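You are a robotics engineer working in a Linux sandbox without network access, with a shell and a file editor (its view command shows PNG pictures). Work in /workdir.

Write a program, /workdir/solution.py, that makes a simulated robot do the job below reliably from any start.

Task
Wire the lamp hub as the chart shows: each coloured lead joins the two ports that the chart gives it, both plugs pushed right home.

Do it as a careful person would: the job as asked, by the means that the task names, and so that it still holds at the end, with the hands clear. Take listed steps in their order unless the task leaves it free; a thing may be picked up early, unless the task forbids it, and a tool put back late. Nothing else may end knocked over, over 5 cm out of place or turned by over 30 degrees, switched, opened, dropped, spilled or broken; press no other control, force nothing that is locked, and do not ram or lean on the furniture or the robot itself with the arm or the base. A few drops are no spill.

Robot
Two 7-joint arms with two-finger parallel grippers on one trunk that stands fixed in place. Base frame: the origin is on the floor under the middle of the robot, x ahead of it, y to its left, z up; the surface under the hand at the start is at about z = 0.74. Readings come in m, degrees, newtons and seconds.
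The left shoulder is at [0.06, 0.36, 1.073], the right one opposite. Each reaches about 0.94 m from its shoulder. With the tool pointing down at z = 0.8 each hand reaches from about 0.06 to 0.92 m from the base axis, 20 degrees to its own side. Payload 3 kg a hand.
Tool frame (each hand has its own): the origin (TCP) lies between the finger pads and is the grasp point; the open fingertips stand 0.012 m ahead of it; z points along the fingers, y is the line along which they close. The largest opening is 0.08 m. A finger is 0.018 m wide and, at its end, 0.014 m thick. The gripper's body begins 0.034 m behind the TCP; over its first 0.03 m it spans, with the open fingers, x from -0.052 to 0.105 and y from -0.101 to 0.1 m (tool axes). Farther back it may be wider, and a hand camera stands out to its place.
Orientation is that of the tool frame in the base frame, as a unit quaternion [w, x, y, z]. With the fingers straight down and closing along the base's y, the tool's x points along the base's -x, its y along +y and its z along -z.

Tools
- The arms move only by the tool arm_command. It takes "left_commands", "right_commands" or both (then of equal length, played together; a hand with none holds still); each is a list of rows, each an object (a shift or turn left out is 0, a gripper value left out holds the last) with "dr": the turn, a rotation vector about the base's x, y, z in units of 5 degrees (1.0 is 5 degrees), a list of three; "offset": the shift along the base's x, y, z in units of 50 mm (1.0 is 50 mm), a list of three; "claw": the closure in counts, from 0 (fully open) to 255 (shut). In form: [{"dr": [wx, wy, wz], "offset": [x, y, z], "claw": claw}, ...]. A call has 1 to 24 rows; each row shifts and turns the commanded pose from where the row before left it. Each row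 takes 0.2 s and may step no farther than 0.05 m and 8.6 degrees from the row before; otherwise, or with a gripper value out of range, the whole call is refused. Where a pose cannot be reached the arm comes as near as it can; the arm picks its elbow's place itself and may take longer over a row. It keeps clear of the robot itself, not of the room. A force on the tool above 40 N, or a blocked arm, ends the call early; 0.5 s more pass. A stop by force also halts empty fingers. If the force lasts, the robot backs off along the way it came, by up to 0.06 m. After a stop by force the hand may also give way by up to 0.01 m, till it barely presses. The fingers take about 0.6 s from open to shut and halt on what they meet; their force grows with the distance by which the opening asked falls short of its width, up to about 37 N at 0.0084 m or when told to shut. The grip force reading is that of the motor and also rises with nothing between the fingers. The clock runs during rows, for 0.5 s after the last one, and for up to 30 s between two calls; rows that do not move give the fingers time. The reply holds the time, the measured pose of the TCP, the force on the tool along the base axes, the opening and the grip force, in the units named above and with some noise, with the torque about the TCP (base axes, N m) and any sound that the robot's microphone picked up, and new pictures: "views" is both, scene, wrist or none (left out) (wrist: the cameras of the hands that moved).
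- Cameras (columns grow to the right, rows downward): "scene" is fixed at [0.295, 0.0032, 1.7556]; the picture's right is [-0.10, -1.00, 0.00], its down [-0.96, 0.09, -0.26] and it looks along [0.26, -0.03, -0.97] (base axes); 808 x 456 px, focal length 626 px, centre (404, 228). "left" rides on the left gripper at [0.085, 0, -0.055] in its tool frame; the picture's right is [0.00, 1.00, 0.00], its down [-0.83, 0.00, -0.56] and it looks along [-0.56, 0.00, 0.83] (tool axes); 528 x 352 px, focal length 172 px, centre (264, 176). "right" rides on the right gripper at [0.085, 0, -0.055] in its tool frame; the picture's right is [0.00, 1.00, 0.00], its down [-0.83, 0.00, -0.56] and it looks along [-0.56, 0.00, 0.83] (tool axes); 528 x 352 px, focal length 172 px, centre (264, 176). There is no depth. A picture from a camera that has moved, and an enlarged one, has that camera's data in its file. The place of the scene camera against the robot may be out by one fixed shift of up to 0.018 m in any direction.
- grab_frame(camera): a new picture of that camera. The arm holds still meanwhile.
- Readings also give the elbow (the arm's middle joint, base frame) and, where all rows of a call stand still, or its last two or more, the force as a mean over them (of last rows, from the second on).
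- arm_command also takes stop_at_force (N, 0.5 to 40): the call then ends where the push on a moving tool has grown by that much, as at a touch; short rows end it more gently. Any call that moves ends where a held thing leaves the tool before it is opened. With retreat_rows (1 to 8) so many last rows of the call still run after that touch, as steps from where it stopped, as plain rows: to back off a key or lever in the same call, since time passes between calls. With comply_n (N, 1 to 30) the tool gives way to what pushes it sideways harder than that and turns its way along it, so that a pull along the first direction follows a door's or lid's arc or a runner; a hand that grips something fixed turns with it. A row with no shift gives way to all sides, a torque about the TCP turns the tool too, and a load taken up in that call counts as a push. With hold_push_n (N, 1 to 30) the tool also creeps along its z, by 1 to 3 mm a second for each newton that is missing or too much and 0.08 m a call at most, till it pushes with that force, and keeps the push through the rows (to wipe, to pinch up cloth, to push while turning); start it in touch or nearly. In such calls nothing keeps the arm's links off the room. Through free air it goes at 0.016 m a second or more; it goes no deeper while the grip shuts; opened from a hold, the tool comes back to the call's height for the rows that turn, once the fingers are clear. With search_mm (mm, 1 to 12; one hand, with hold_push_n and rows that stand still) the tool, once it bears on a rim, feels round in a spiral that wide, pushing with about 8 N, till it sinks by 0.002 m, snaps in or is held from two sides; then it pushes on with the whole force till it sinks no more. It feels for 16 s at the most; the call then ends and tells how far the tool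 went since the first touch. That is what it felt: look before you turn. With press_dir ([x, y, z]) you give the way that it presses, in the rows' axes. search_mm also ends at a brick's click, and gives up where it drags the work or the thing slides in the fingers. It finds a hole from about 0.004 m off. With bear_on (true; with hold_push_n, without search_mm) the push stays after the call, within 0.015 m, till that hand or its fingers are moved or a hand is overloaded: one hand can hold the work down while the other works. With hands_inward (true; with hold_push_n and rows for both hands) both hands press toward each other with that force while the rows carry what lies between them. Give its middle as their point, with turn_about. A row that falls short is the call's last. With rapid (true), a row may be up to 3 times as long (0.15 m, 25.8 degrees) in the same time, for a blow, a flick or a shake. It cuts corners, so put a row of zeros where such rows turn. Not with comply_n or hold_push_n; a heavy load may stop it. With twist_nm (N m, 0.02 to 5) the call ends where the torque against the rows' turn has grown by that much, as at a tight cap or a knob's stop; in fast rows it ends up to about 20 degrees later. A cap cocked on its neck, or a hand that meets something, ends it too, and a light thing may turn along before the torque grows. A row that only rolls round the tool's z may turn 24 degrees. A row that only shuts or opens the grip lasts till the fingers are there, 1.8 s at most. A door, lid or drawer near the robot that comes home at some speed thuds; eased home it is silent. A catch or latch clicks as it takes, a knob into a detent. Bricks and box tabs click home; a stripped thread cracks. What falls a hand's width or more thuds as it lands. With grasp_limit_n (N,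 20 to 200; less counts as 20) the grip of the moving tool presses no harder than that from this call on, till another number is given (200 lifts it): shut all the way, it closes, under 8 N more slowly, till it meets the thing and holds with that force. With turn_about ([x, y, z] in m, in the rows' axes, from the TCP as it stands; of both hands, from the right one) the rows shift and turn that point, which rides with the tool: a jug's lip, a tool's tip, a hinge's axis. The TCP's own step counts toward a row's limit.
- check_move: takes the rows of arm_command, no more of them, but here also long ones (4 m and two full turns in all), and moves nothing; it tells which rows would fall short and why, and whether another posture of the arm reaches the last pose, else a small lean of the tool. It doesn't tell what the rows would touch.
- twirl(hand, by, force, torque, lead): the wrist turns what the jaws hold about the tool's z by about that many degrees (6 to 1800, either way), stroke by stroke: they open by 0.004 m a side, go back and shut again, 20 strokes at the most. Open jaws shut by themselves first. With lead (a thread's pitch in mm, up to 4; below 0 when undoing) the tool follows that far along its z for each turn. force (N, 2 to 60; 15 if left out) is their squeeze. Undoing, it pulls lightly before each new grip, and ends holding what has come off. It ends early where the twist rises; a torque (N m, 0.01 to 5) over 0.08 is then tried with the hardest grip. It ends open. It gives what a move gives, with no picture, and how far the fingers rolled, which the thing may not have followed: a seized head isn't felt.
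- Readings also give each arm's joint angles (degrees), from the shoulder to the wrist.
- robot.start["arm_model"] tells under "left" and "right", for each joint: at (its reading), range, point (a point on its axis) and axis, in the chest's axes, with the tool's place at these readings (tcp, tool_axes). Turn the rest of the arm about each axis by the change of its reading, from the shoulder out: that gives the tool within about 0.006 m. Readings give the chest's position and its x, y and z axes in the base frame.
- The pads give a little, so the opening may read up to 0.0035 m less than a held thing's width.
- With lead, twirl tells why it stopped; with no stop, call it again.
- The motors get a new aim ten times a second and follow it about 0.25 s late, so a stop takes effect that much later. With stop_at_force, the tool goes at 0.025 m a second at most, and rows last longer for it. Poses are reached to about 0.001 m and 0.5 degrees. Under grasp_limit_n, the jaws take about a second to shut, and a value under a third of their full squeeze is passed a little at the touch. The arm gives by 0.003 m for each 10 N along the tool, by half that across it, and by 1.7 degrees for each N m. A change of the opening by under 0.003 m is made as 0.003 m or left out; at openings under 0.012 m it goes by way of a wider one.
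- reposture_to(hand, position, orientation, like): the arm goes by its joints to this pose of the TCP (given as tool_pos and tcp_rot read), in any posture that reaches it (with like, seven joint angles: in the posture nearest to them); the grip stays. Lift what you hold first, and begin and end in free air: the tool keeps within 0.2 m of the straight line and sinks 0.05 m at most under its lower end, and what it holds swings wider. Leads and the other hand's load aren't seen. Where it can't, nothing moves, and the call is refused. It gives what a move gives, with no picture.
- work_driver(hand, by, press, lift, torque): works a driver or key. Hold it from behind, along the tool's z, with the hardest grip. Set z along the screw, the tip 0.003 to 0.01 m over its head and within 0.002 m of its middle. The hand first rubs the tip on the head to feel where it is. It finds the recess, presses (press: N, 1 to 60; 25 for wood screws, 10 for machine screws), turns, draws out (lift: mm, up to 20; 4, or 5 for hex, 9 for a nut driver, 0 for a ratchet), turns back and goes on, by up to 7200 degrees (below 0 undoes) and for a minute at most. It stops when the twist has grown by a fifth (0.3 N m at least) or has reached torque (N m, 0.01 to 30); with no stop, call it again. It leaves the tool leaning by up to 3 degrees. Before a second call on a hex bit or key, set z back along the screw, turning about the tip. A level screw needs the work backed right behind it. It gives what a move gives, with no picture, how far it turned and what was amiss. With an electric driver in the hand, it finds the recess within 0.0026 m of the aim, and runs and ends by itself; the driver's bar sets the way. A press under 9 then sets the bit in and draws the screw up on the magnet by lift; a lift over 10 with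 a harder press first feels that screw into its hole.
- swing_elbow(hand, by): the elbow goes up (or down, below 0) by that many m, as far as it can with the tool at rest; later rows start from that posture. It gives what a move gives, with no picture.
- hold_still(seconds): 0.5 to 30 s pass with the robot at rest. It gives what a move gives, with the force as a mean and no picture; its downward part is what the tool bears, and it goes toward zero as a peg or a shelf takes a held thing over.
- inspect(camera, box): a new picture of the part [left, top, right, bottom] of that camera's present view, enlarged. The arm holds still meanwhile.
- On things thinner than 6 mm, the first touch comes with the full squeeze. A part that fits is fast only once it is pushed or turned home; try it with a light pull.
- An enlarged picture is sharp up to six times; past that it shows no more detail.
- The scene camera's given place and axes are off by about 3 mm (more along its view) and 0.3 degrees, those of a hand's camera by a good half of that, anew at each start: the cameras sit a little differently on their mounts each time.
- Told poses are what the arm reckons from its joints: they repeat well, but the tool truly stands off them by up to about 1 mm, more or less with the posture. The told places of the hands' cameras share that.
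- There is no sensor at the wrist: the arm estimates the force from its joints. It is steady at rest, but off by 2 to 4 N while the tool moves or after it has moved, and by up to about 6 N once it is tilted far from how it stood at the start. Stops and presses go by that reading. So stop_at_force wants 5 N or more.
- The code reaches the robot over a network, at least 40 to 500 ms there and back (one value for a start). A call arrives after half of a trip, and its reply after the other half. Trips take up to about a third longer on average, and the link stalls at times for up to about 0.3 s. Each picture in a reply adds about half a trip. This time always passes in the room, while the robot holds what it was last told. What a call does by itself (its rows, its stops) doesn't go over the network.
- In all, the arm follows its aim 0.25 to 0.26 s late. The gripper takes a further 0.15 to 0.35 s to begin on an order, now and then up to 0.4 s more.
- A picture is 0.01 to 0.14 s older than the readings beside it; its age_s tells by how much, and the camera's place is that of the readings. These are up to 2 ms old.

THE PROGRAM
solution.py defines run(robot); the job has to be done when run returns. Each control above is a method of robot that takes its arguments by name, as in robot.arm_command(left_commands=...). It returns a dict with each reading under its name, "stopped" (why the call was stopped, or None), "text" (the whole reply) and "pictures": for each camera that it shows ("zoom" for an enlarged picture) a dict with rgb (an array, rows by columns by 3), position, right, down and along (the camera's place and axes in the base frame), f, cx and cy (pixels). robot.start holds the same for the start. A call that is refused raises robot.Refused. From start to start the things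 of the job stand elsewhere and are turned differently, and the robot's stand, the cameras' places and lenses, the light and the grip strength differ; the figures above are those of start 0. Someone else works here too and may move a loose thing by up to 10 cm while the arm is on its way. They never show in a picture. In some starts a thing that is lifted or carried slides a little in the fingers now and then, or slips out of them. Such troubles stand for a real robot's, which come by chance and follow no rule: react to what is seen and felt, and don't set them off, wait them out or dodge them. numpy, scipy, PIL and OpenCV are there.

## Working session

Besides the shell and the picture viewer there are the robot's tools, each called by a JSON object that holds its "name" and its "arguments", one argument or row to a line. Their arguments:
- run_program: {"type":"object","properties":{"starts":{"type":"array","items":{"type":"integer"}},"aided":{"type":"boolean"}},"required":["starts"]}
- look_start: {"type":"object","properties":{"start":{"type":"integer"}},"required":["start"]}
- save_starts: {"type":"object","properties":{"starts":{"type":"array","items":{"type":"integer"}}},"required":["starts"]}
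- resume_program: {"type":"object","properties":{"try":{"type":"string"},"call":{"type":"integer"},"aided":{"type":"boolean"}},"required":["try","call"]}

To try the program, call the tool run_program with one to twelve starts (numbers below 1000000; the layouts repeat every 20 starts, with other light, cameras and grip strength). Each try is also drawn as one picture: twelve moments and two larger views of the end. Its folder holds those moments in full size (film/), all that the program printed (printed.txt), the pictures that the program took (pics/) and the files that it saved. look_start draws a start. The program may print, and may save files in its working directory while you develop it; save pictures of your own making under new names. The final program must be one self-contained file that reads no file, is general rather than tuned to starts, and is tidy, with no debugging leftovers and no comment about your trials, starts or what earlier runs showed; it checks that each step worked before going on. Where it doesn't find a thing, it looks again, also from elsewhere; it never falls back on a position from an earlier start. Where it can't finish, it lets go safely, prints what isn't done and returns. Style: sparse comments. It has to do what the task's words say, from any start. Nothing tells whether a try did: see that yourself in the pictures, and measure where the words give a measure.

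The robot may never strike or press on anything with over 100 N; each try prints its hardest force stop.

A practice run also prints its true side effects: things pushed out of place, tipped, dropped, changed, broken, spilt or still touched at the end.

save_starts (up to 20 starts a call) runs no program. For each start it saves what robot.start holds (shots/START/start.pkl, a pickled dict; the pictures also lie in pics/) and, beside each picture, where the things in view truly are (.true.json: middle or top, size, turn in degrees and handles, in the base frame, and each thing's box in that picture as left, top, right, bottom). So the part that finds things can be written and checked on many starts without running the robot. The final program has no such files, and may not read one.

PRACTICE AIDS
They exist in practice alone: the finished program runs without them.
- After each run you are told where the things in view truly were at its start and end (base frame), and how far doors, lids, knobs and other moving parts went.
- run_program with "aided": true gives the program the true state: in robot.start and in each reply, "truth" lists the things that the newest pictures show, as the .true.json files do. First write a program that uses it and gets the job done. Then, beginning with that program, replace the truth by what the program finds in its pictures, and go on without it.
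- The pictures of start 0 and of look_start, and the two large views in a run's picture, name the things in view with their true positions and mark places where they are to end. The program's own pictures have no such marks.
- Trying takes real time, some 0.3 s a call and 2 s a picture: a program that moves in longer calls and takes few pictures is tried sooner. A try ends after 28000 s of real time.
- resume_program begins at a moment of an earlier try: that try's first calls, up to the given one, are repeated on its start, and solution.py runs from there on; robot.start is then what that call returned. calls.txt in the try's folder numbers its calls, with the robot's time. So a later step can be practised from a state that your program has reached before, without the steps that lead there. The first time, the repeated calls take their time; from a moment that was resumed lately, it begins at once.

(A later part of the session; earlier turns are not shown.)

{"name": "run_program", "arguments": {
  "starts": [140,143,145,146,150,151,152,153,154,155,158,159]
}}

```text
start 140: the program ran to its end; ended at 1600 s after 882 calls; force stops 1, the hardest at 40 N; side effects: none; picture: runs/015_start140/film.png
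truly, at the start (base frame, m): yellow lead middle [0.444, -0.178, 0.752]; yellow jack plug middle [0.57, -0.152, 0.755], turned -89.0 degrees; yellow jack plug middle [0.571, -0.2, 0.755], turned -89.0 degrees; blue lead middle [0.438, 0.262, 0.752]; blue jack plug middle [0.563, 0.288, 0.755], turned -89.0 degrees; blue jack plug middle [0.564, 0.24, 0.755], turned -89.0 degrees; purple lead middle [0.448, -0.398, 0.752]; purple jack plug middle [0.574, -0.372, 0.755], turned -89.0 degrees; purple jack plug middle [0.574, -0.42, 0.755], turned -89.0 degrees; green lead middle [0.441, 0.042, 0.752]; green jack plug middle [0.567, 0.068, 0.755], turned -89.0 degrees; green jack plug middle [0.568, 0.02, 0.755], turned -89.0 degrees; orange lead middle [0.439, 0.152, 0.752]; orange jack plug middle [0.565, 0.178, 0.755], turned -89.0 degrees; orange jack plug middle [0.566, 0.13, 0.755], turned -89.0 degrees; white lead middle [0.446, -0.288, 0.752]
truly, at the end (base frame, m): yellow lead middle [0.509, 0.134, 0.778]; yellow jack plug middle [0.62, 0.194, 0.786], turned 91.0 degrees; yellow jack plug middle [0.622, 0.085, 0.786], turned -90.0 degrees; blue lead middle [0.546, -0.089, 0.779]; blue jack plug middle [0.622, 0.044, 0.786], turned -89.0 degrees; blue jack plug middle [0.625, -0.225, 0.786], turned 90.0 degrees; purple lead middle [0.53, 0.11, 0.789]; purple jack plug middle [0.622, 0.005, 0.786], turned 91.0 degrees; purple jack plug middle [0.62, 0.235, 0.786], turned 90.0 degrees; green lead middle [0.526, -0.147, 0.778]; green jack plug middle [0.626, -0.265, 0.786], turned -90.0 degrees; green jack plug middle [0.623, -0.036, 0.786], turned -88.0 degrees; orange lead middle [0.523, 0.052, 0.78]; orange jack plug middle [0.623, -0.075, 0.786], turned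 -90.0 degrees; orange jack plug middle [0.62, 0.155, 0.786], turned 91.0 degrees; white lead middle [0.517, -0.243, 0.767]
All leads are wired as the chart shows.

start 143: the program ran to its end; ended at 1758 s after 907 calls; force stops 1, the hardest at 40 N; side effects: none; picture: runs/015_start143/film.png
truly, at the start (base frame, m): yellow lead middle [0.391, -0.192, 0.752]; yellow jack plug middle [0.517, -0.167, 0.755], turned -89.0 degrees; yellow jack plug middle [0.517, -0.215, 0.755], turned -90.0 degrees; blue lead middle [0.387, 0.248, 0.752]; blue jack plug middle [0.513, 0.273, 0.755], turned -89.0 degrees; blue jack plug middle [0.514, 0.225, 0.755], turned -90.0 degrees; purple lead middle [0.393, -0.412, 0.752]; purple jack plug middle [0.519, -0.387, 0.755], turned -89.0 degrees; purple jack plug middle [0.519, -0.435, 0.755], turned -90.0 degrees; green lead middle [0.389, 0.028, 0.752]; green jack plug middle [0.515, 0.053, 0.755], turned -89.0 degrees; green jack plug middle [0.516, 0.005, 0.755], turned -90.0 degrees; orange lead middle [0.388, 0.138, 0.752]; orange jack plug middle [0.514, 0.163, 0.755], turned -89.0 degrees; orange jack plug middle [0.515, 0.115, 0.755], turned -90.0 degrees; white lead middle [0.392, -0.302, 0.752]
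truly, at the end (base frame, m): yellow lead middle [0.457, 0.122, 0.776]; yellow jack plug middle [0.568, 0.179, 0.786], turned 91.0 degrees; yellow jack plug middle [0.57, 0.07, 0.786], turned -90.0 degrees; blue lead middle [0.494, -0.104, 0.779]; blue jack plug middle [0.57, 0.029, 0.786], turned -89.0 degrees; blue jack plug middle [0.572, -0.24, 0.786], turned 90.0 degrees; purple lead middle [0.478, 0.097, 0.789]; purple jack plug middle [0.57, -0.011, 0.786], turned 90.0 degrees; purple jack plug middle [0.569, 0.219, 0.786], turned 91.0 degrees; green lead middle [0.474, -0.163, 0.778]; green jack plug middle [0.573, -0.28, 0.786], turned -90.0 degrees; green jack plug middle [0.57, -0.051, 0.786], turned -89.0 degrees; orange lead middle [0.472, 0.037, 0.78]; orange jack plug middle [0.571, -0.09, 0.786], turned -90.0 degrees; orange jack plug middle [0.569, 0.139, 0.786], turned 91.0 degrees; white lead middle [0.463, -0.259, 0.766]
All leads are wired as the chart shows.

start 145: the program ran to its end; ended at 1568 s after 879 calls; force stops 0; side effects: none; picture: runs/015_start145/film.png
truly, at the start (base frame, m): yellow lead middle [0.39, -0.147, 0.752]; yellow jack plug middle [0.516, -0.124, 0.755], turned -90.0 degrees; yellow jack plug middle [0.516, -0.172, 0.755], turned -91.0 degrees; blue lead middle [0.394, 0.293, 0.752]; blue jack plug middle [0.52, 0.316, 0.755], turned -90.0 degrees; blue jack plug middle [0.52, 0.268, 0.755], turned -91.0 degrees; purple lead middle [0.388, -0.367, 0.752]; purple jack plug middle [0.514, -0.344, 0.755], turned -90.0 degrees; purple jack plug middle [0.514, -0.392, 0.755], turned -91.0 degrees; green lead middle [0.392, 0.073, 0.752]; green jack plug middle [0.518, 0.096, 0.755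], turned -90.0 degrees; green jack plug middle [0.518, 0.048, 0.755], turned -91.0 degrees; orange lead middle [0.393, 0.183, 0.752]; orange jack plug middle [0.519, 0.206, 0.755], turned -90.0 degrees; orange jack plug middle [0.519, 0.158, 0.755], turned -91.0 degrees; white lead middle [0.389, -0.257, 0.752]
truly, at the end (base frame, m): yellow lead middle [0.463, 0.165, 0.772]; yellow jack plug middle [0.573, 0.222, 0.786], turned 90.0 degrees; yellow jack plug middle [0.571, 0.112, 0.786], turned -91.0 degrees; blue lead middle [0.493, -0.061, 0.78]; blue jack plug middle [0.571, 0.072, 0.786], turned -90.0 degrees; blue jack plug middle [0.569, -0.198, 0.786], turned 89.0 degrees; purple lead middle [0.49, 0.152, 0.785]; purple jack plug middle [0.571, 0.032, 0.786], turned 89.0 degrees; purple jack plug middle [0.573, 0.262, 0.786], turned 90.0 degrees; green lead middle [0.472, -0.118, 0.778]; green jack plug middle [0.568, -0.238, 0.786], turned -91.0 degrees; green jack plug middle [0.571, -0.008, 0.786], turned -90.0 degrees; orange lead middle [0.475, 0.084, 0.781]; orange jack plug middle [0.571, -0.048, 0.786], turned -91.0 degrees; orange jack plug middle [0.572, 0.182, 0.786], turned 89.0 degrees; white lead middle [0.461, -0.216, 0.766]
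All leads are wired as the chart shows.

start 146: the program ran to its end; ended at 1587 s after 857 calls; force stops 0; side effects: none; picture: runs/015_start146/film.png
truly, at the start (base frame, m): yellow lead middle [0.494, -0.03, 0.752]; yellow jack plug middle [0.619, -0.004, 0.755], turned -89.0 degrees; yellow jack plug middle [0.62, -0.052, 0.755], turned -89.0 degrees; blue lead middle [0.488, 0.41, 0.752]; blue jack plug middle [0.613, 0.436, 0.755], turned -89.0 degrees; blue jack plug middle [0.614, 0.388, 0.755], turned -89.0 degrees; purple lead middle [0.497, -0.25, 0.752]; purple jack plug middle [0.622, -0.224, 0.755], turned -89.0 degrees; purple jack plug middle [0.623, -0.272, 0.755], turned -89.0 degrees; green lead middle [0.491, 0.19, 0.752]; green jack plug middle [0.616, 0.216, 0.755], turned -89.0 degrees; green jack plug middle [0.617, 0.168, 0.755], turned -89.0 degrees; orange lead middle [0.489, 0.3, 0.752]; orange jack plug middle [0.615, 0.326, 0.755], turned -89.0 degrees; orange jack plug middle [0.616, 0.278, 0.755], turned -89.0 degrees; white lead middle [0.495, -0.14, 0.752]
truly, at the end (base frame, m): yellow lead middle [0.558, 0.283, 0.775]; yellow jack plug middle [0.668, 0.343, 0.786], turned 91.0 degrees; yellow jack plug middle [0.669, 0.233, 0.786], turned -89.0 degrees; blue lead middle [0.599, 0.057, 0.784]; blue jack plug middle [0.67, 0.193, 0.786], turned -88.0 degrees; blue jack plug middle [0.675, -0.077, 0.786], turned 90.0 degrees; purple lead middle [0.586, 0.273, 0.784]; purple jack plug middle [0.672, 0.153, 0.786], turned 90.0 degrees; purple jack plug middle [0.667, 0.383, 0.786], turned 92.0 degrees; green lead middle [0.591, -0.006, 0.772]; green jack plug middle [0.672, 0.113, 0.786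], turned -88.0 degrees; green jack plug middle [0.676, -0.117, 0.786], turned -89.0 degrees; orange lead middle [0.566, 0.196, 0.779]; orange jack plug middle [0.672, 0.073, 0.786], turned -90.0 degrees; orange jack plug middle [0.669, 0.303, 0.786], turned 91.0 degrees; white lead middle [0.567, -0.097, 0.765]
All leads are wired as the chart shows.

start 150: the program ran to its end; ended at 1468 s after 939 calls; force stops 2, the hardest at 40 N; side effects: none; picture: runs/015_start150/film.png
truly, at the start (base frame, m): yellow lead middle [0.396, -0.177, 0.752]; yellow jack plug middle [0.523, -0.153, 0.755], turned -90.0 degrees; yellow jack plug middle [0.523, -0.201, 0.755], turned -90.0 degrees; blue lead middle [0.397, 0.263, 0.752]; blue jack plug middle [0.523, 0.287, 0.755], turned -90.0 degrees; blue jack plug middle [0.523, 0.239, 0.755], turned -90.0 degrees; purple lead middle [0.396, -0.397, 0.752]; purple jack plug middle [0.522, -0.373, 0.755], turned -90.0 degrees; purple jack plug middle [0.522, -0.421, 0.755], turned -90.0 degrees; green lead middle [0.397, 0.043, 0.752]; green jack plug middle [0.523, 0.067, 0.755], turned -90.0 degrees; green jack plug middle [0.523, 0.019, 0.755], turned -90.0 degrees; orange lead middle [0.397, 0.153, 0.752]; orange jack plug middle [0.523, 0.177, 0.755], turned -90.0 degrees; orange jack plug middle [0.523, 0.129, 0.755], turned -90.0 degrees; white lead middle [0.397, -0.287, 0.752]
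truly, at the end (base frame, m): yellow lead middle [0.465, 0.131, 0.778]; yellow jack plug middle [0.577, 0.193, 0.786], turned 90.0 degrees; yellow jack plug middle [0.576, 0.083, 0.786], turned -91.0 degrees; blue lead middle [0.499, -0.09, 0.779]; blue jack plug middle [0.576, 0.043, 0.786], turned -89.0 degrees; blue jack plug middle [0.576, -0.227, 0.786], turned 89.0 degrees; purple lead middle [0.484, 0.111, 0.788]; purple jack plug middle [0.576, 0.003, 0.786], turned 90.0 degrees; purple jack plug middle [0.577, 0.233, 0.786], turned 90.0 degrees; green lead middle [0.478, -0.148, 0.778]; green jack plug middle [0.576, -0.267, 0.786], turned -91.0 degrees; green jack plug middle [0.576, -0.038, 0.786], turned -89.0 degrees; orange lead middle [0.478, 0.052, 0.78]; orange jack plug middle [0.576, -0.077, 0.786], turned -91.0 degrees; orange jack plug middle [0.576, 0.153, 0.786], turned 90.0 degrees; white lead middle [0.467, -0.246, 0.766]
All leads are wired as the chart shows.

start 151: the program ran to its end; ended at 1967 s after 964 calls; force stops 0; side effects: none; picture: runs/015_start151/film.png
truly, at the start (base frame, m): yellow lead middle [0.54, -0.062, 0.752]; yellow jack plug middle [0.666, -0.038, 0.755], turned -90.0 degrees; yellow jack plug middle [0.666, -0.086, 0.755], turned -90.0 degrees; blue lead middle [0.538, 0.378, 0.752]; blue jack plug middle [0.665, 0.402, 0.755], turned -90.0 degrees; blue jack plug middle [0.665, 0.355, 0.755], turned -90.0 degrees; purple lead middle [0.541, -0.282, 0.752]; purple jack plug middle [0.667, -0.258, 0.755], turned -90.0 degrees; purple jack plug middle [0.667, -0.306, 0.755], turned -90.0 degrees; green lead middle [0.54, 0.158, 0.752]; green jack plug middle [0.665, 0.182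, 0.755], turned -90.0 degrees; green jack plug middle [0.666, 0.134, 0.755], turned -90.0 degrees; orange lead middle [0.539, 0.268, 0.752]; orange jack plug middle [0.665, 0.292, 0.755], turned -90.0 degrees; orange jack plug middle [0.665, 0.244, 0.755], turned -90.0 degrees; white lead middle [0.541, -0.172, 0.752]
truly, at the end (base frame, m): yellow lead middle [0.607, 0.257, 0.774]; yellow jack plug middle [0.72, 0.309, 0.786], turned 91.0 degrees; yellow jack plug middle [0.721, 0.199, 0.786], turned -90.0 degrees; blue lead middle [0.651, 0.022, 0.784]; blue jack plug middle [0.721, 0.159, 0.786], turned -89.0 degrees; blue jack plug middle [0.723, -0.111, 0.786], turned 90.0 degrees; purple lead middle [0.637, 0.235, 0.792]; purple jack plug middle [0.721, 0.119, 0.786], turned 90.0 degrees; purple jack plug middle [0.72, 0.349, 0.786], turned 92.0 degrees; green lead middle [0.623, -0.035, 0.781]; green jack plug middle [0.723, -0.151, 0.786], turned -90.0 degrees; green jack plug middle [0.721, 0.079, 0.786], turned -89.0 degrees; orange lead middle [0.638, 0.179, 0.779]; orange jack plug middle [0.721, 0.039, 0.786], turned -90.0 degrees; orange jack plug middle [0.72, 0.269, 0.786], turned 90.0 degrees; white lead middle [0.614, -0.13, 0.767]
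All leads are wired as the chart shows.

start 152: the program ran to its end; ended at 1512 s after 937 calls; force stops 1, the hardest at 40 N; side effects: none; picture: runs/015_start152/film.png
truly, at the start (base frame, m): yellow lead middle [0.544, -0.147, 0.752]; yellow jack plug middle [0.67, -0.12, 0.755], turned -89.0 degrees; yellow jack plug middle [0.671, -0.168, 0.755], turned -89.0 degrees; blue lead middle [0.535, 0.293, 0.752]; blue jack plug middle [0.66, 0.32, 0.755], turned -89.0 degrees; blue jack plug middle [0.661, 0.272, 0.755], turned -89.0 degrees; purple lead middle [0.549, -0.367, 0.752]; purple jack plug middle [0.674, -0.34, 0.755], turned -89.0 degrees; purple jack plug middle [0.675, -0.388, 0.755], turned -89.0 degrees; green lead middle [0.539, 0.073, 0.752]; green jack plug middle [0.665, 0.1, 0.755], turned -89.0 degrees; green jack plug middle [0.666, 0.052, 0.755], turned -89.0 degrees; orange lead middle [0.537, 0.183, 0.752]; orange jack plug middle [0.663, 0.21, 0.755], turned -89.0 degrees; orange jack plug middle [0.664, 0.162, 0.755], turned -89.0 degrees; white lead middle [0.546, -0.257, 0.752]
truly, at the end (base frame, m): yellow lead middle [0.604, 0.174, 0.775]; yellow jack plug middle [0.717, 0.227, 0.786], turned 92.0 degrees; yellow jack plug middle [0.719, 0.117, 0.786], turned -89.0 degrees; blue lead middle [0.653, -0.063, 0.783]; blue jack plug middle [0.72, 0.076, 0.786], turned -88.0 degrees; blue jack plug middle [0.726, -0.193, 0.786], turned 91.0 degrees; purple lead middle [0.626, 0.144, 0.791]; purple jack plug middle [0.721, 0.037, 0.786], turned 91.0 degrees; purple jack plug middle [0.717, 0.267, 0.786], turned 91.0 degrees; green lead middle [0.625, -0.116, 0.778]; green jack plug middle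 [0.727, -0.233, 0.786], turned -89.0 degrees; green jack plug middle [0.722, -0.003, 0.786], turned -88.0 degrees; orange lead middle [0.621, 0.084, 0.78]; orange jack plug middle [0.723, -0.043, 0.786], turned -89.0 degrees; orange jack plug middle [0.717, 0.187, 0.786], turned 91.0 degrees; white lead middle [0.617, -0.214, 0.767]
All leads are wired as the chart shows.

start 153: the program ran to its end; ended at 1503 s after 927 calls; force stops 0; side effects: none; picture: runs/015_start153/film.png
truly, at the start (base frame, m): yellow lead middle [0.438, -0.096, 0.752]; yellow jack plug middle [0.564, -0.074, 0.755], turned -91.0 degrees; yellow jack plug middle [0.563, -0.122, 0.755], turned -91.0 degrees; blue lead middle [0.444, 0.343, 0.752]; blue jack plug middle [0.57, 0.366, 0.755], turned -91.0 degrees; blue jack plug middle [0.569, 0.318, 0.755], turned -91.0 degrees; purple lead middle [0.435, -0.316, 0.752]; purple jack plug middle [0.561, -0.294, 0.755], turned -91.0 degrees; purple jack plug middle [0.56, -0.342, 0.755], turned -91.0 degrees; green lead middle [0.441, 0.123, 0.752]; green jack plug middle [0.567, 0.146, 0.755], turned -91.0 degrees; green jack plug middle [0.566, 0.098, 0.755], turned -91.0 degrees; orange lead middle [0.442, 0.234, 0.752]; orange jack plug middle [0.569, 0.256, 0.755], turned -91.0 degrees; orange jack plug middle [0.568, 0.208, 0.755], turned -91.0 degrees; white lead middle [0.436, -0.207, 0.752]
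truly, at the end (base frame, m): yellow lead middle [0.507, 0.22, 0.774]; yellow jack plug middle [0.621, 0.271, 0.786], turned 90.0 degrees; yellow jack plug middle [0.62, 0.161, 0.786], turned -91.0 degrees; blue lead middle [0.547, -0.015, 0.783]; blue jack plug middle [0.619, 0.121, 0.786], turned -90.0 degrees; blue jack plug middle [0.616, -0.148, 0.786], turned 89.0 degrees; purple lead middle [0.528, 0.191, 0.791]; purple jack plug middle [0.618, 0.081, 0.786], turned 89.0 degrees; purple jack plug middle [0.622, 0.311, 0.786], turned 89.0 degrees; green lead middle [0.518, -0.068, 0.778]; green jack plug middle [0.615, -0.188, 0.786], turned -92.0 degrees; green jack plug middle [0.618, 0.041, 0.786], turned -90.0 degrees; orange lead middle [0.521, 0.131, 0.78]; orange jack plug middle [0.617, 0.002, 0.786], turned -91.0 degrees; orange jack plug middle [0.621, 0.231, 0.786], turned 89.0 degrees; white lead middle [0.507, -0.166, 0.766]
All leads are wired as the chart shows.

start 154: the program ran to its end; ended at 1495 s after 889 calls; force stops 0; side effects: none; picture: runs/015_start154/film.png
truly, at the start (base frame, m): yellow lead middle [0.392, -0.01, 0.752]; yellow jack plug middle [0.518, 0.014, 0.755], turned -90.0 degrees; yellow jack plug middle [0.518, -0.034, 0.755], turned -90.0 degrees; blue lead middle [0.392, 0.43, 0.752]; blue jack plug middle [0.518, 0.454, 0.755], turned -90.0 degrees; blue jack plug middle [0.518, 0.406, 0.755], turned -90.0 degrees; purple lead middle [0.392, -0.23, 0.752]; purple jack plug middle [0.519, -0.206, 0.755], turned -90.0 degrees; purple jack plug middle [0.519, -0.254, 0.755], turned -90.0 degrees; green lead middle [0.392, 0.21, 0.752]; green jack plug middle [0.518, 0.234, 0.755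], turned -90.0 degrees; green jack plug middle [0.518, 0.186, 0.755], turned -90.0 degrees; orange lead middle [0.392, 0.32, 0.752]; orange jack plug middle [0.518, 0.344, 0.755], turned -90.0 degrees; orange jack plug middle [0.518, 0.296, 0.755], turned -90.0 degrees; white lead middle [0.393, -0.12, 0.752]
truly, at the end (base frame, m): yellow lead middle [0.461, 0.305, 0.774]; yellow jack plug middle [0.571, 0.361, 0.786], turned 90.0 degrees; yellow jack plug middle [0.571, 0.251, 0.786], turned -90.0 degrees; blue lead middle [0.501, 0.075, 0.785]; blue jack plug middle [0.571, 0.211, 0.786], turned -89.0 degrees; blue jack plug middle [0.572, -0.059, 0.786], turned 90.0 degrees; purple lead middle [0.482, 0.29, 0.781]; purple jack plug middle [0.572, 0.171, 0.786], turned 89.0 degrees; purple jack plug middle [0.571, 0.401, 0.786], turned -90.0 degrees; green lead middle [0.472, 0.02, 0.778]; green jack plug middle [0.572, -0.099, 0.786], turned -91.0 degrees; green jack plug middle [0.571, 0.131, 0.786], turned -89.0 degrees; orange lead middle [0.463, 0.213, 0.777]; orange jack plug middle [0.571, 0.091, 0.786], turned -90.0 degrees; orange jack plug middle [0.571, 0.321, 0.786], turned 90.0 degrees; white lead middle [0.463, -0.078, 0.766]
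All leads are wired as the chart shows.

start 155: the program ran to its end; ended at 1700 s after 864 calls; force stops 0; side effects: none; picture: runs/015_start155/film.png
truly, at the start (base frame, m): yellow lead middle [0.443, -0.011, 0.752]; yellow jack plug middle [0.569, 0.011, 0.755], turned -90.0 degrees; yellow jack plug middle [0.569, -0.036, 0.755], turned -90.0 degrees; blue lead middle [0.446, 0.428, 0.752]; blue jack plug middle [0.572, 0.451, 0.755], turned -90.0 degrees; blue jack plug middle [0.572, 0.404, 0.755], turned -90.0 degrees; purple lead middle [0.441, -0.231, 0.752]; purple jack plug middle [0.568, -0.209, 0.755], turned -90.0 degrees; purple jack plug middle [0.567, -0.256, 0.755], turned -90.0 degrees; green lead middle [0.445, 0.208, 0.752]; green jack plug middle [0.571, 0.231, 0.755], turned -90.0 degrees; green jack plug middle [0.57, 0.183, 0.755], turned -90.0 degrees; orange lead middle [0.445, 0.319, 0.752]; orange jack plug middle [0.571, 0.341, 0.755], turned -90.0 degrees; orange jack plug middle [0.571, 0.293, 0.755], turned -90.0 degrees; white lead middle [0.442, -0.122, 0.752]
truly, at the end (base frame, m): yellow lead middle [0.517, 0.3, 0.773]; yellow jack plug middle [0.626, 0.358, 0.786], turned 90.0 degrees; yellow jack plug middle [0.626, 0.248, 0.786], turned -91.0 degrees; blue lead middle [0.551, 0.073, 0.784]; blue jack plug middle [0.625, 0.208, 0.786], turned -89.0 degrees; blue jack plug middle [0.624, -0.062, 0.786], turned 89.0 degrees; purple lead middle [0.536, 0.288, 0.779]; purple jack plug middle [0.625, 0.168, 0.786], turned 89.0 degrees; purple jack plug middle [0.626, 0.398, 0.786], turned -89.0 degrees; green lead middle [0.54, 0.012, 0.771]; green jack plug middle [0.625, 0.128, 0.786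], turned -89.0 degrees; green jack plug middle [0.624, -0.102, 0.786], turned -91.0 degrees; orange lead middle [0.517, 0.211, 0.777]; orange jack plug middle [0.625, 0.088, 0.786], turned -91.0 degrees; orange jack plug middle [0.625, 0.318, 0.786], turned 90.0 degrees; white lead middle [0.516, -0.081, 0.766]
All leads are wired as the chart shows.

start 158: the program ran to its end; ended at 1783 s after 891 calls; force stops 0; side effects: none; picture: runs/015_start158/film.png
truly, at the start (base frame, m): yellow lead middle [0.392, -0.183, 0.752]; yellow jack plug middle [0.518, -0.159, 0.755], turned -90.0 degrees; yellow jack plug middle [0.518, -0.207, 0.755], turned -90.0 degrees; blue lead middle [0.392, 0.257, 0.752]; blue jack plug middle [0.518, 0.281, 0.755], turned -90.0 degrees; blue jack plug middle [0.518, 0.233, 0.755], turned -90.0 degrees; purple lead middle [0.392, -0.403, 0.752]; purple jack plug middle [0.518, -0.379, 0.755], turned -90.0 degrees; purple jack plug middle [0.518, -0.427, 0.755], turned -90.0 degrees; green lead middle [0.392, 0.037, 0.752]; green jack plug middle [0.518, 0.061, 0.755], turned -90.0 degrees; green jack plug middle [0.518, 0.013, 0.755], turned -90.0 degrees; orange lead middle [0.392, 0.147, 0.752]; orange jack plug middle [0.518, 0.171, 0.755], turned -90.0 degrees; orange jack plug middle [0.518, 0.123, 0.755], turned -90.0 degrees; white lead middle [0.392, -0.293, 0.752]
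truly, at the end (base frame, m): yellow lead middle [0.462, 0.121, 0.774]; yellow jack plug middle [0.573, 0.187, 0.785], turned 92.0 degrees; yellow jack plug middle [0.574, 0.077, 0.786], turned -91.0 degrees; blue lead middle [0.514, -0.097, 0.78]; blue jack plug middle [0.573, 0.037, 0.786], turned -90.0 degrees; blue jack plug middle [0.572, -0.233, 0.786], turned 90.0 degrees; purple lead middle [0.517, 0.061, 0.79]; purple jack plug middle [0.573, -0.003, 0.786], turned 91.0 degrees; purple jack plug middle [0.574, 0.227, 0.786], turned 92.0 degrees; green lead middle [0.51, -0.136, 0.778]; green jack plug middle [0.573, -0.272, 0.786], turned -92.0 degrees; green jack plug middle [0.573, -0.043, 0.786], turned -90.0 degrees; orange lead middle [0.465, 0.038, 0.773]; orange jack plug middle [0.573, -0.083, 0.786], turned -90.0 degrees; orange jack plug middle [0.573, 0.147, 0.786], turned 90.0 degrees; white lead middle [0.514, -0.198, 0.791]
All leads are wired as the chart shows.

start 159: the program ran to its end; ended at 1828 s after 887 calls; force stops 0; side effects: none; picture: runs/015_start159/film.png
truly, at the start (base frame, m): yellow lead middle [0.398, -0.109, 0.752]; yellow jack plug middle [0.524, -0.085, 0.755], turned -90.0 degrees; yellow jack plug middle [0.524, -0.133, 0.755], turned -90.0 degrees; blue lead middle [0.397, 0.33, 0.752]; blue jack plug middle [0.524, 0.355, 0.755], turned -90.0 degrees; blue jack plug middle [0.524, 0.307, 0.755], turned -90.0 degrees; purple lead middle [0.399, -0.329, 0.752]; purple jack plug middle [0.525, -0.305, 0.755], turned -90.0 degrees; purple jack plug middle [0.525, -0.353, 0.755], turned -90.0 degrees; green lead middle [0.398, 0.11, 0.752]; green jack plug middle [0.524, 0.135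, 0.755], turned -90.0 degrees; green jack plug middle [0.524, 0.087, 0.755], turned -90.0 degrees; orange lead middle [0.398, 0.221, 0.752]; orange jack plug middle [0.524, 0.245, 0.755], turned -90.0 degrees; orange jack plug middle [0.524, 0.197, 0.755], turned -90.0 degrees; white lead middle [0.399, -0.22, 0.752]
truly, at the end (base frame, m): yellow lead middle [0.468, 0.198, 0.775]; yellow jack plug middle [0.58, 0.261, 0.786], turned 91.0 degrees; yellow jack plug middle [0.58, 0.151, 0.786], turned -90.0 degrees; blue lead middle [0.511, -0.026, 0.785]; blue jack plug middle [0.58, 0.11, 0.786], turned -89.0 degrees; blue jack plug middle [0.581, -0.159, 0.786], turned 90.0 degrees; purple lead middle [0.496, 0.186, 0.79]; purple jack plug middle [0.58, 0.071, 0.786], turned 90.0 degrees; purple jack plug middle [0.579, 0.3, 0.786], turned 92.0 degrees; green lead middle [0.482, -0.08, 0.778]; green jack plug middle [0.58, -0.199, 0.786], turned -91.0 degrees; green jack plug middle [0.58, 0.031, 0.786], turned -89.0 degrees; orange lead middle [0.496, 0.129, 0.779]; orange jack plug middle [0.581, -0.009, 0.786], turned -91.0 degrees; orange jack plug middle [0.581, 0.221, 0.786], turned 90.0 degrees; white lead middle [0.471, -0.178, 0.767]
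All leads are wired as the chart shows.
```

```bash
cd /workdir; cp -r src old/src_run015; for d in runs/015_*; do echo "== $d"; f=$(find $d -name log.txt | head -1); grep -E "SETBACK|NOTE|TROUBLE|CRASH|home|END|SLID|searched" $f | cut -c1-170; done
```

```text
== runs/015_start140
[638 1151] in hand [-0.2272 -0.1036 -0.328   0.      3.    ] share 1.02 SLID w 0.0094
[881 1597] home [0, 1, 2, 3, 4, 5, 6, 7, 8, 9, 10, 11, 12, 13] proud []
[882 1600] END set()
== runs/015_start143
[423 812] searched gap 3.6 force [ 0.1 -1.2 -2.7] 
[906 1755] home [0, 1, 2, 3, 4, 5, 6, 7, 8, 9, 10, 11, 12, 13] proud []
[907 1758] END set()
== runs/015_start145
[545 963] in hand [ 0.9588 -0.0019  1.2808  0.     -0.5   ] share 1.10 SLID w 0.0096
[548 970] searched gap 5.0 force [ 0.6 -0.8  0.3] 
[878 1565] home [0, 1, 2, 3, 4, 5, 6, 7, 8, 9, 10, 11, 12, 13] proud []
[879 1568] END set()
== runs/015_start146
[221 408] searched gap 4.9 force [-3.1  1.6  1.2] 
[367 663] in hand [ 0.747   0.0114 -0.6941  0.      3.    ] share 0.96 SLID w 0.0095
[856 1583] home [0, 1, 2, 3, 4, 5, 6, 7, 8, 9, 10, 11, 12, 13] proud []
[857 1587] END set()
== runs/015_start150
[135 208] searched gap 6.5 force [ 1.4  0.8 -0.2] 
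[884 1412] in hand [-1.2531  0.2025 -1.8079  0.      0.5   ] share 1.07 SLID w 0.0096
[938 1465] home [0, 1, 2, 3, 4, 5, 6, 7, 8, 9, 10, 11, 12, 13] proud []
[939 1468] END set()
== runs/015_start151
[184 368] searched gap 2.2 force [-3.9  0.1  2.6] 
[275 551] searched gap 2.8 force [-0.6 -1.1  3.8] 
[963 1963] home [0, 1, 2, 3, 4, 5, 6, 7, 8, 9, 10, 11, 12, 13] proud []
[964 1967] END set()
== runs/015_start152
[806 1322] searched gap 2.6 force [-3.2 -2.3  0.5] 
[936 1509] home [0, 1, 2, 3, 4, 5, 6, 7, 8, 9, 10, 11, 12, 13] proud []
[937 1512] END set()
== runs/015_start153
[926 1500] home [0, 1, 2, 3, 4, 5, 6, 7, 8, 9, 10, 11, 12, 13] proud []
[927 1503] END set()
== runs/015_start154
[888 1491] home [0, 1, 2, 3, 4, 5, 6, 7, 8, 9, 10, 11, 12, 13] proud []
[889 1495] END set()
== runs/015_start155
[134 260] in hand [-0.8745 -0.186  -1.3418  0.      4.    ] share 1.09 SLID w 0.0099
[184 353] searched gap 2.5 force [-5.7 -1.4  1.5] 
[420 799] in hand [-0.1523  0.1015 -0.2578  0.      3.5   ] share 1.03 SLID w 0.0097
[863 1695] home [0, 1, 2, 3, 4, 5, 6, 7, 8, 9, 10, 11, 12, 13] proud []
[864 1699] END set()
== runs/015_start158
[334 658] searched gap 3.0 force [-3.2 -2.2 -0.6] 
[646 1288] searched gap -0.1 force [-3.2 -2.2 -0.4] heard: snap
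[890 1779] home [0, 1, 2, 3, 4, 5, 6, 7, 8, 9, 10, 11, 12, 13] proud []
[891 1782] END set()
== runs/015_start159
[832 1743] searched gap 4.3 force [-1.   1.1  1.6] 
[886 1823] home [0, 1, 2, 3, 4, 5, 6, 7, 8, 9, 10, 11, 12, 13] proud []
[887 1828] END set()
```

View /workdir/runs/015_start158/film.png

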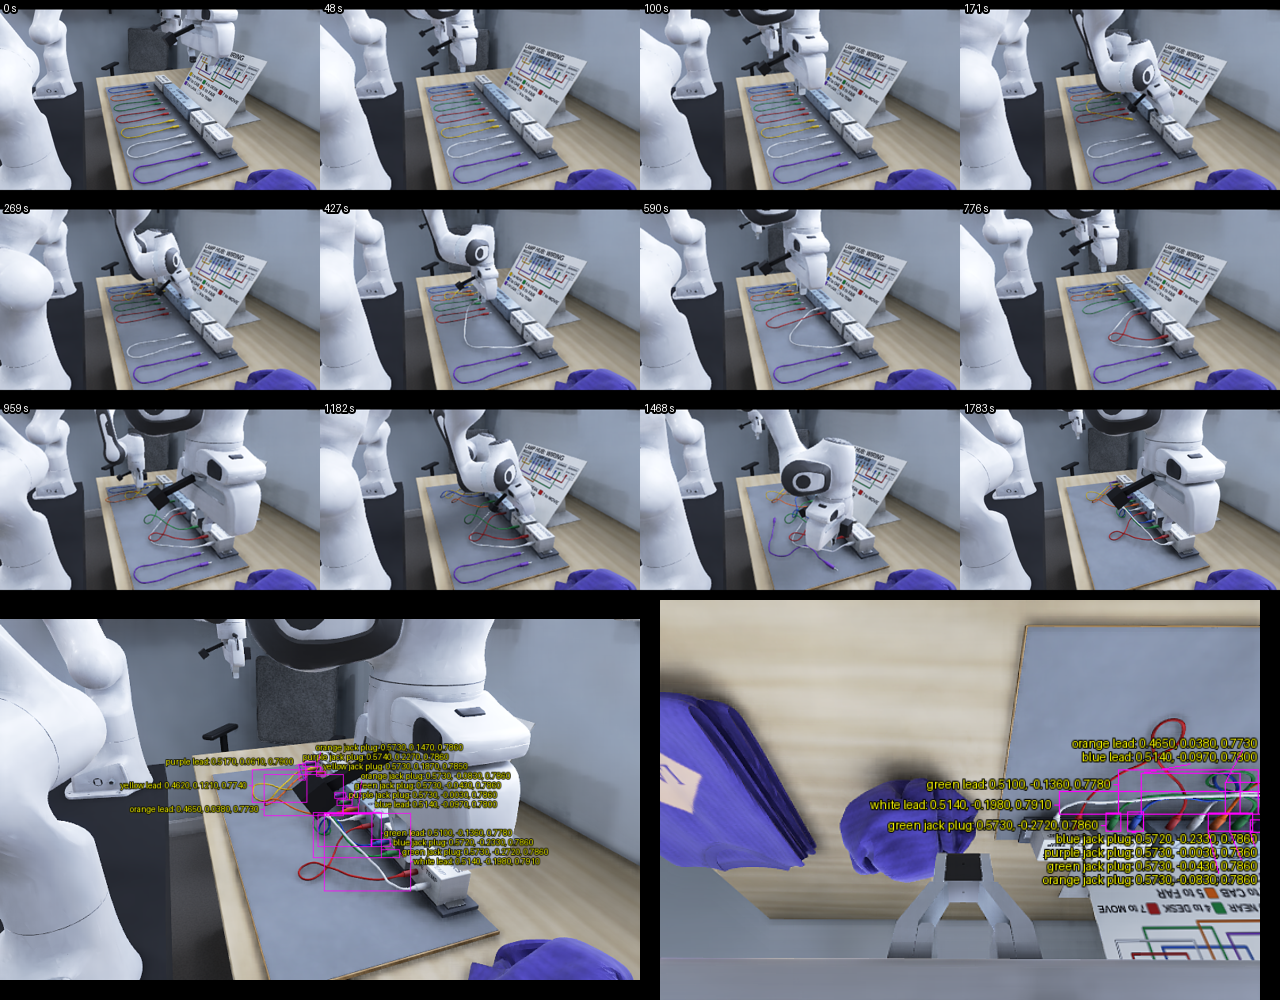

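```bash
cd /workdir; python dev/sum.py '015_start158' | cut -c1-200 | head -120
```

```text
===== 015_start158
59 yellow (-137,62,0) L P3 nograsp 13N g3:-0.6
106 yellow (-73,62,-36) L P1 nograsp 19N g1:-0.2
156 white (-249,61,0) R P13 nograsp 12N g13:-0.6
204 white (-200,60,-4) R P8 nograsp 15N g8:-1.2
254 red (-29,63,-1) R P9 nograsp 16N g9:-0.1
308 red (20,63,-3) R P12 nograsp miss search 13N g12:-0.6
357 green (83,63,1) R P6 nograsp 17N g6:-0.2
409 green (130,63,-1) R P11 nograsp 11N g11:-0.4
457 orange (241,63,2) L P7 nograsp got-cord
482 orange (258,122,-5) L P7 nograsp 13N g7:0.3
530 orange (174,65,-10) L P2 nograsp 13N g2:-0.2
575 blue (349,66,0) L P4 nograsp 15N g4:-0.7
620 blue (289,65,14) R P10 nograsp miss search 0N g10:0.6
660 purple (-358,67,-1) R (-41,214) nograsp
688 purple (-295,68,-26) R P5 nograsp nograsp got-barrel
724 purple (-349,109,-60) R P5 nograsp 18N g5:-1.4
775 purple (-22,231,112) L P0 nograsp got-barrel
806 purple (-25,208,-143) L P0 nograsp 21N g0:-1.2 g0:-0.5 g1:0.6 g2:-0.1 g3:-0.5 g4:0.1 g5:-0.4 g6:0.5 g7:-0.1 g8:-0.5 g9:0.0 g10:0.7 g11:-0.1 g12:0.3 g13:0.1
890 1779s home all proud []
891 1782s END set()  hub at [-0.3005 -7.2995 -0.1   ] score 0.96
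```

```bash
cd /workdir; for s in 140 143 150 152; do d=runs/015_start$s; echo == $s; f=$(find $d -name log.txt | head -1); grep -n -B3 -A2 -E "40 N|above 40|exceed" $f | cut -c1-260 | head -30; done
```

```text
== 140
603-[587 1047]    > left {'stop_at_force': 8} at [0.5829 0.0453 0.8202] F [ 0.   0.  -0.8] w 0.0094  
604-[588 1050]    > right  at [ 0.6559 -0.2225  0.865 ] F [-0.4 -1.  -2.3] w 0.014  
605-[589 1052]    > right  at [ 0.6555 -0.2227  0.8353] F [-0.3  0.7 -1.6] w 0.014  
606:[590 1054]    > right {'stop_at_force': 7} at [ 0.6552 -0.2228  0.8289] F [-1.3 -0.5 -1.5] w 0.014 STOP ['stopped in row 10 (right hand): the force on the tool passed its limit at 40 N (the readings are from after the stop); the commanded pose is now the m
607-[591 1056]    > right {'hold_push_n': 25, 'press_dir': [0, 0, -1], 'bear_on': True} at [ 0.655  -0.2224  0.8286] F [-9.8 -3.9 24.7] w 0.0138  
608-[591 1056] holding at -0.1641994105894921 [ 0.655  -0.2224  0.8286] [-9.8 -3.9 24.7]
== 143
609-[592 1122]    > left {'stop_at_force': 8} at [0.5309 0.0305 0.8177] F [-1.1 -0.1 -1.5] w 0.0095  
610-[593 1125]    > right  at [ 0.6055 -0.2374  0.8646] F [-1.  -0.7 -1.3] w 0.0141  
611-[594 1126]    > right  at [ 0.6062 -0.2381  0.8351] F [-0.6  0.3 -1.3] w 0.0141  
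612:[595 1128]    > right {'stop_at_force': 7} at [ 0.6059 -0.2384  0.8289] F [-1.  -0.2 -0.5] w 0.0141 STOP ['stopped in row 9 (right hand): the force on the tool passed its limit at 40 N (the readings are from after the stop); the commanded pose is now the m
613-[596 1130]    > right {'hold_push_n': 25, 'press_dir': [0, 0, -1], 'bear_on': True} at [ 0.606  -0.2381  0.8287] F [-8.4 -3.6 24.4] w 0.0143  
614-[596 1130] holding at -0.16429602679332217 [ 0.606  -0.2381  0.8287] [-8.4 -3.6 24.4]
== 150
71-[75 112]    > left {'stop_at_force': 8} at [0.5267 0.0818 0.8193] F [ 0.7 -0.1  2.3] w 0.0096  
72-[76 114]    > right  at [ 0.6025 -0.2266  0.8642] F [-0.9  0.6  2.3] w 0.0141  
73-[77 116]    > right  at [ 0.602  -0.2276  0.8343] F [ 1.  -0.1  2.4] w 0.0141  
74:[78 118]    > right {'stop_at_force': 7} at [ 0.6023 -0.2275  0.8281] F [-1.5  0.7  3.2] w 0.0141 STOP ['stopped in row 11 (right hand): the force on the tool passed its limit at 40 N (the readings are from after the stop); the commanded pose is now the mea
75-[79 120]    > right {'hold_push_n': 25, 'press_dir': [0, 0, -1], 'bear_on': True} at [ 0.6022 -0.2271  0.8279] F [-7.4 -2.8 24.9] w 0.0144  
76-[79 120] holding at -0.16429343289140602 [ 0.6022 -0.2271  0.8279] [-7.4 -2.8 24.9]
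--
228-[225 340]    > right {'stop_at_force': 8} at [ 0.5326 -0.1172  0.8187] F [-0.1  1.   1.6] w 0.0096  
229-[226 344]    > left  at [0.6038 0.1537 0.8656] F [-0.1  1.9  0.4] w 0.0141  
230-[227 345]    > left  at [0.6033 0.1538 0.8364] F [-0.1  1.4  4.1] w 0.0141  
231:[228 348]    > left {'stop_at_force': 7} at [0.603  0.1535 0.829 ] F [ 0.5 -0.1  2.1] w 0.0141 STOP ['stopped in row 10 (left hand): the force on the tool passed its limit at 40 N (the readings are from after the stop); the commanded pose is now the measur
232-[229 349]    > left {'hold_push_n': 25, 'press_dir': [0, 0, -1], 'bear_on': True} at [0.6031 0.1527 0.8288] F [-7.4  2.8 25. ] w 0.0138  
233-[229 349] holding at 0.2158004612358422 [0.6031 0.1527 0.8288] [-7.4  2.8 25. ]
== 152
589-[576 898]    > right  at [ 0.7529 -0.0834  0.864 ] F [-0.2  1.9 -1. ] w 0.0141  
590-[577 900]    > right  at [ 0.7536 -0.0824  0.8349] F [ 1.3  1.2 -1.5] w 0.0141  
591-[578 902]    > right {'stop_at_force': 7} at [ 0.7526 -0.0821  0.8284] F [ 0.8 -0.1  0.6] w 0.0141 STOP ["stopped in row 12 (right hand): the force on the tool changed by as much as was asked; the commanded pose now lies on the row's line, as far along as 
592:[579 904]    > right {'hold_push_n': 25, 'press_dir': [0, 0, -1], 'bear_on': True} at [ 0.753  -0.0819  0.8284] F [ 0.8 -2.4  2. ] w 0.0141 STOP ['stopped in row 2 (right hand): the force on the tool passed its limit at 40 N (the readings are from after th
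593-[579 904] holding at -0.054272297773510274 [ 0.753  -0.0819  0.8284] [ 0.8 -2.4  2. ]
594-[580 905]    > right {'hold_push_n': 25, 'press_dir': [0, 0, -1], 'bear_on': True} at [ 0.7531 -0.081   0.8283] F [-7.9 -7.  25.9] w 0.0144  
```

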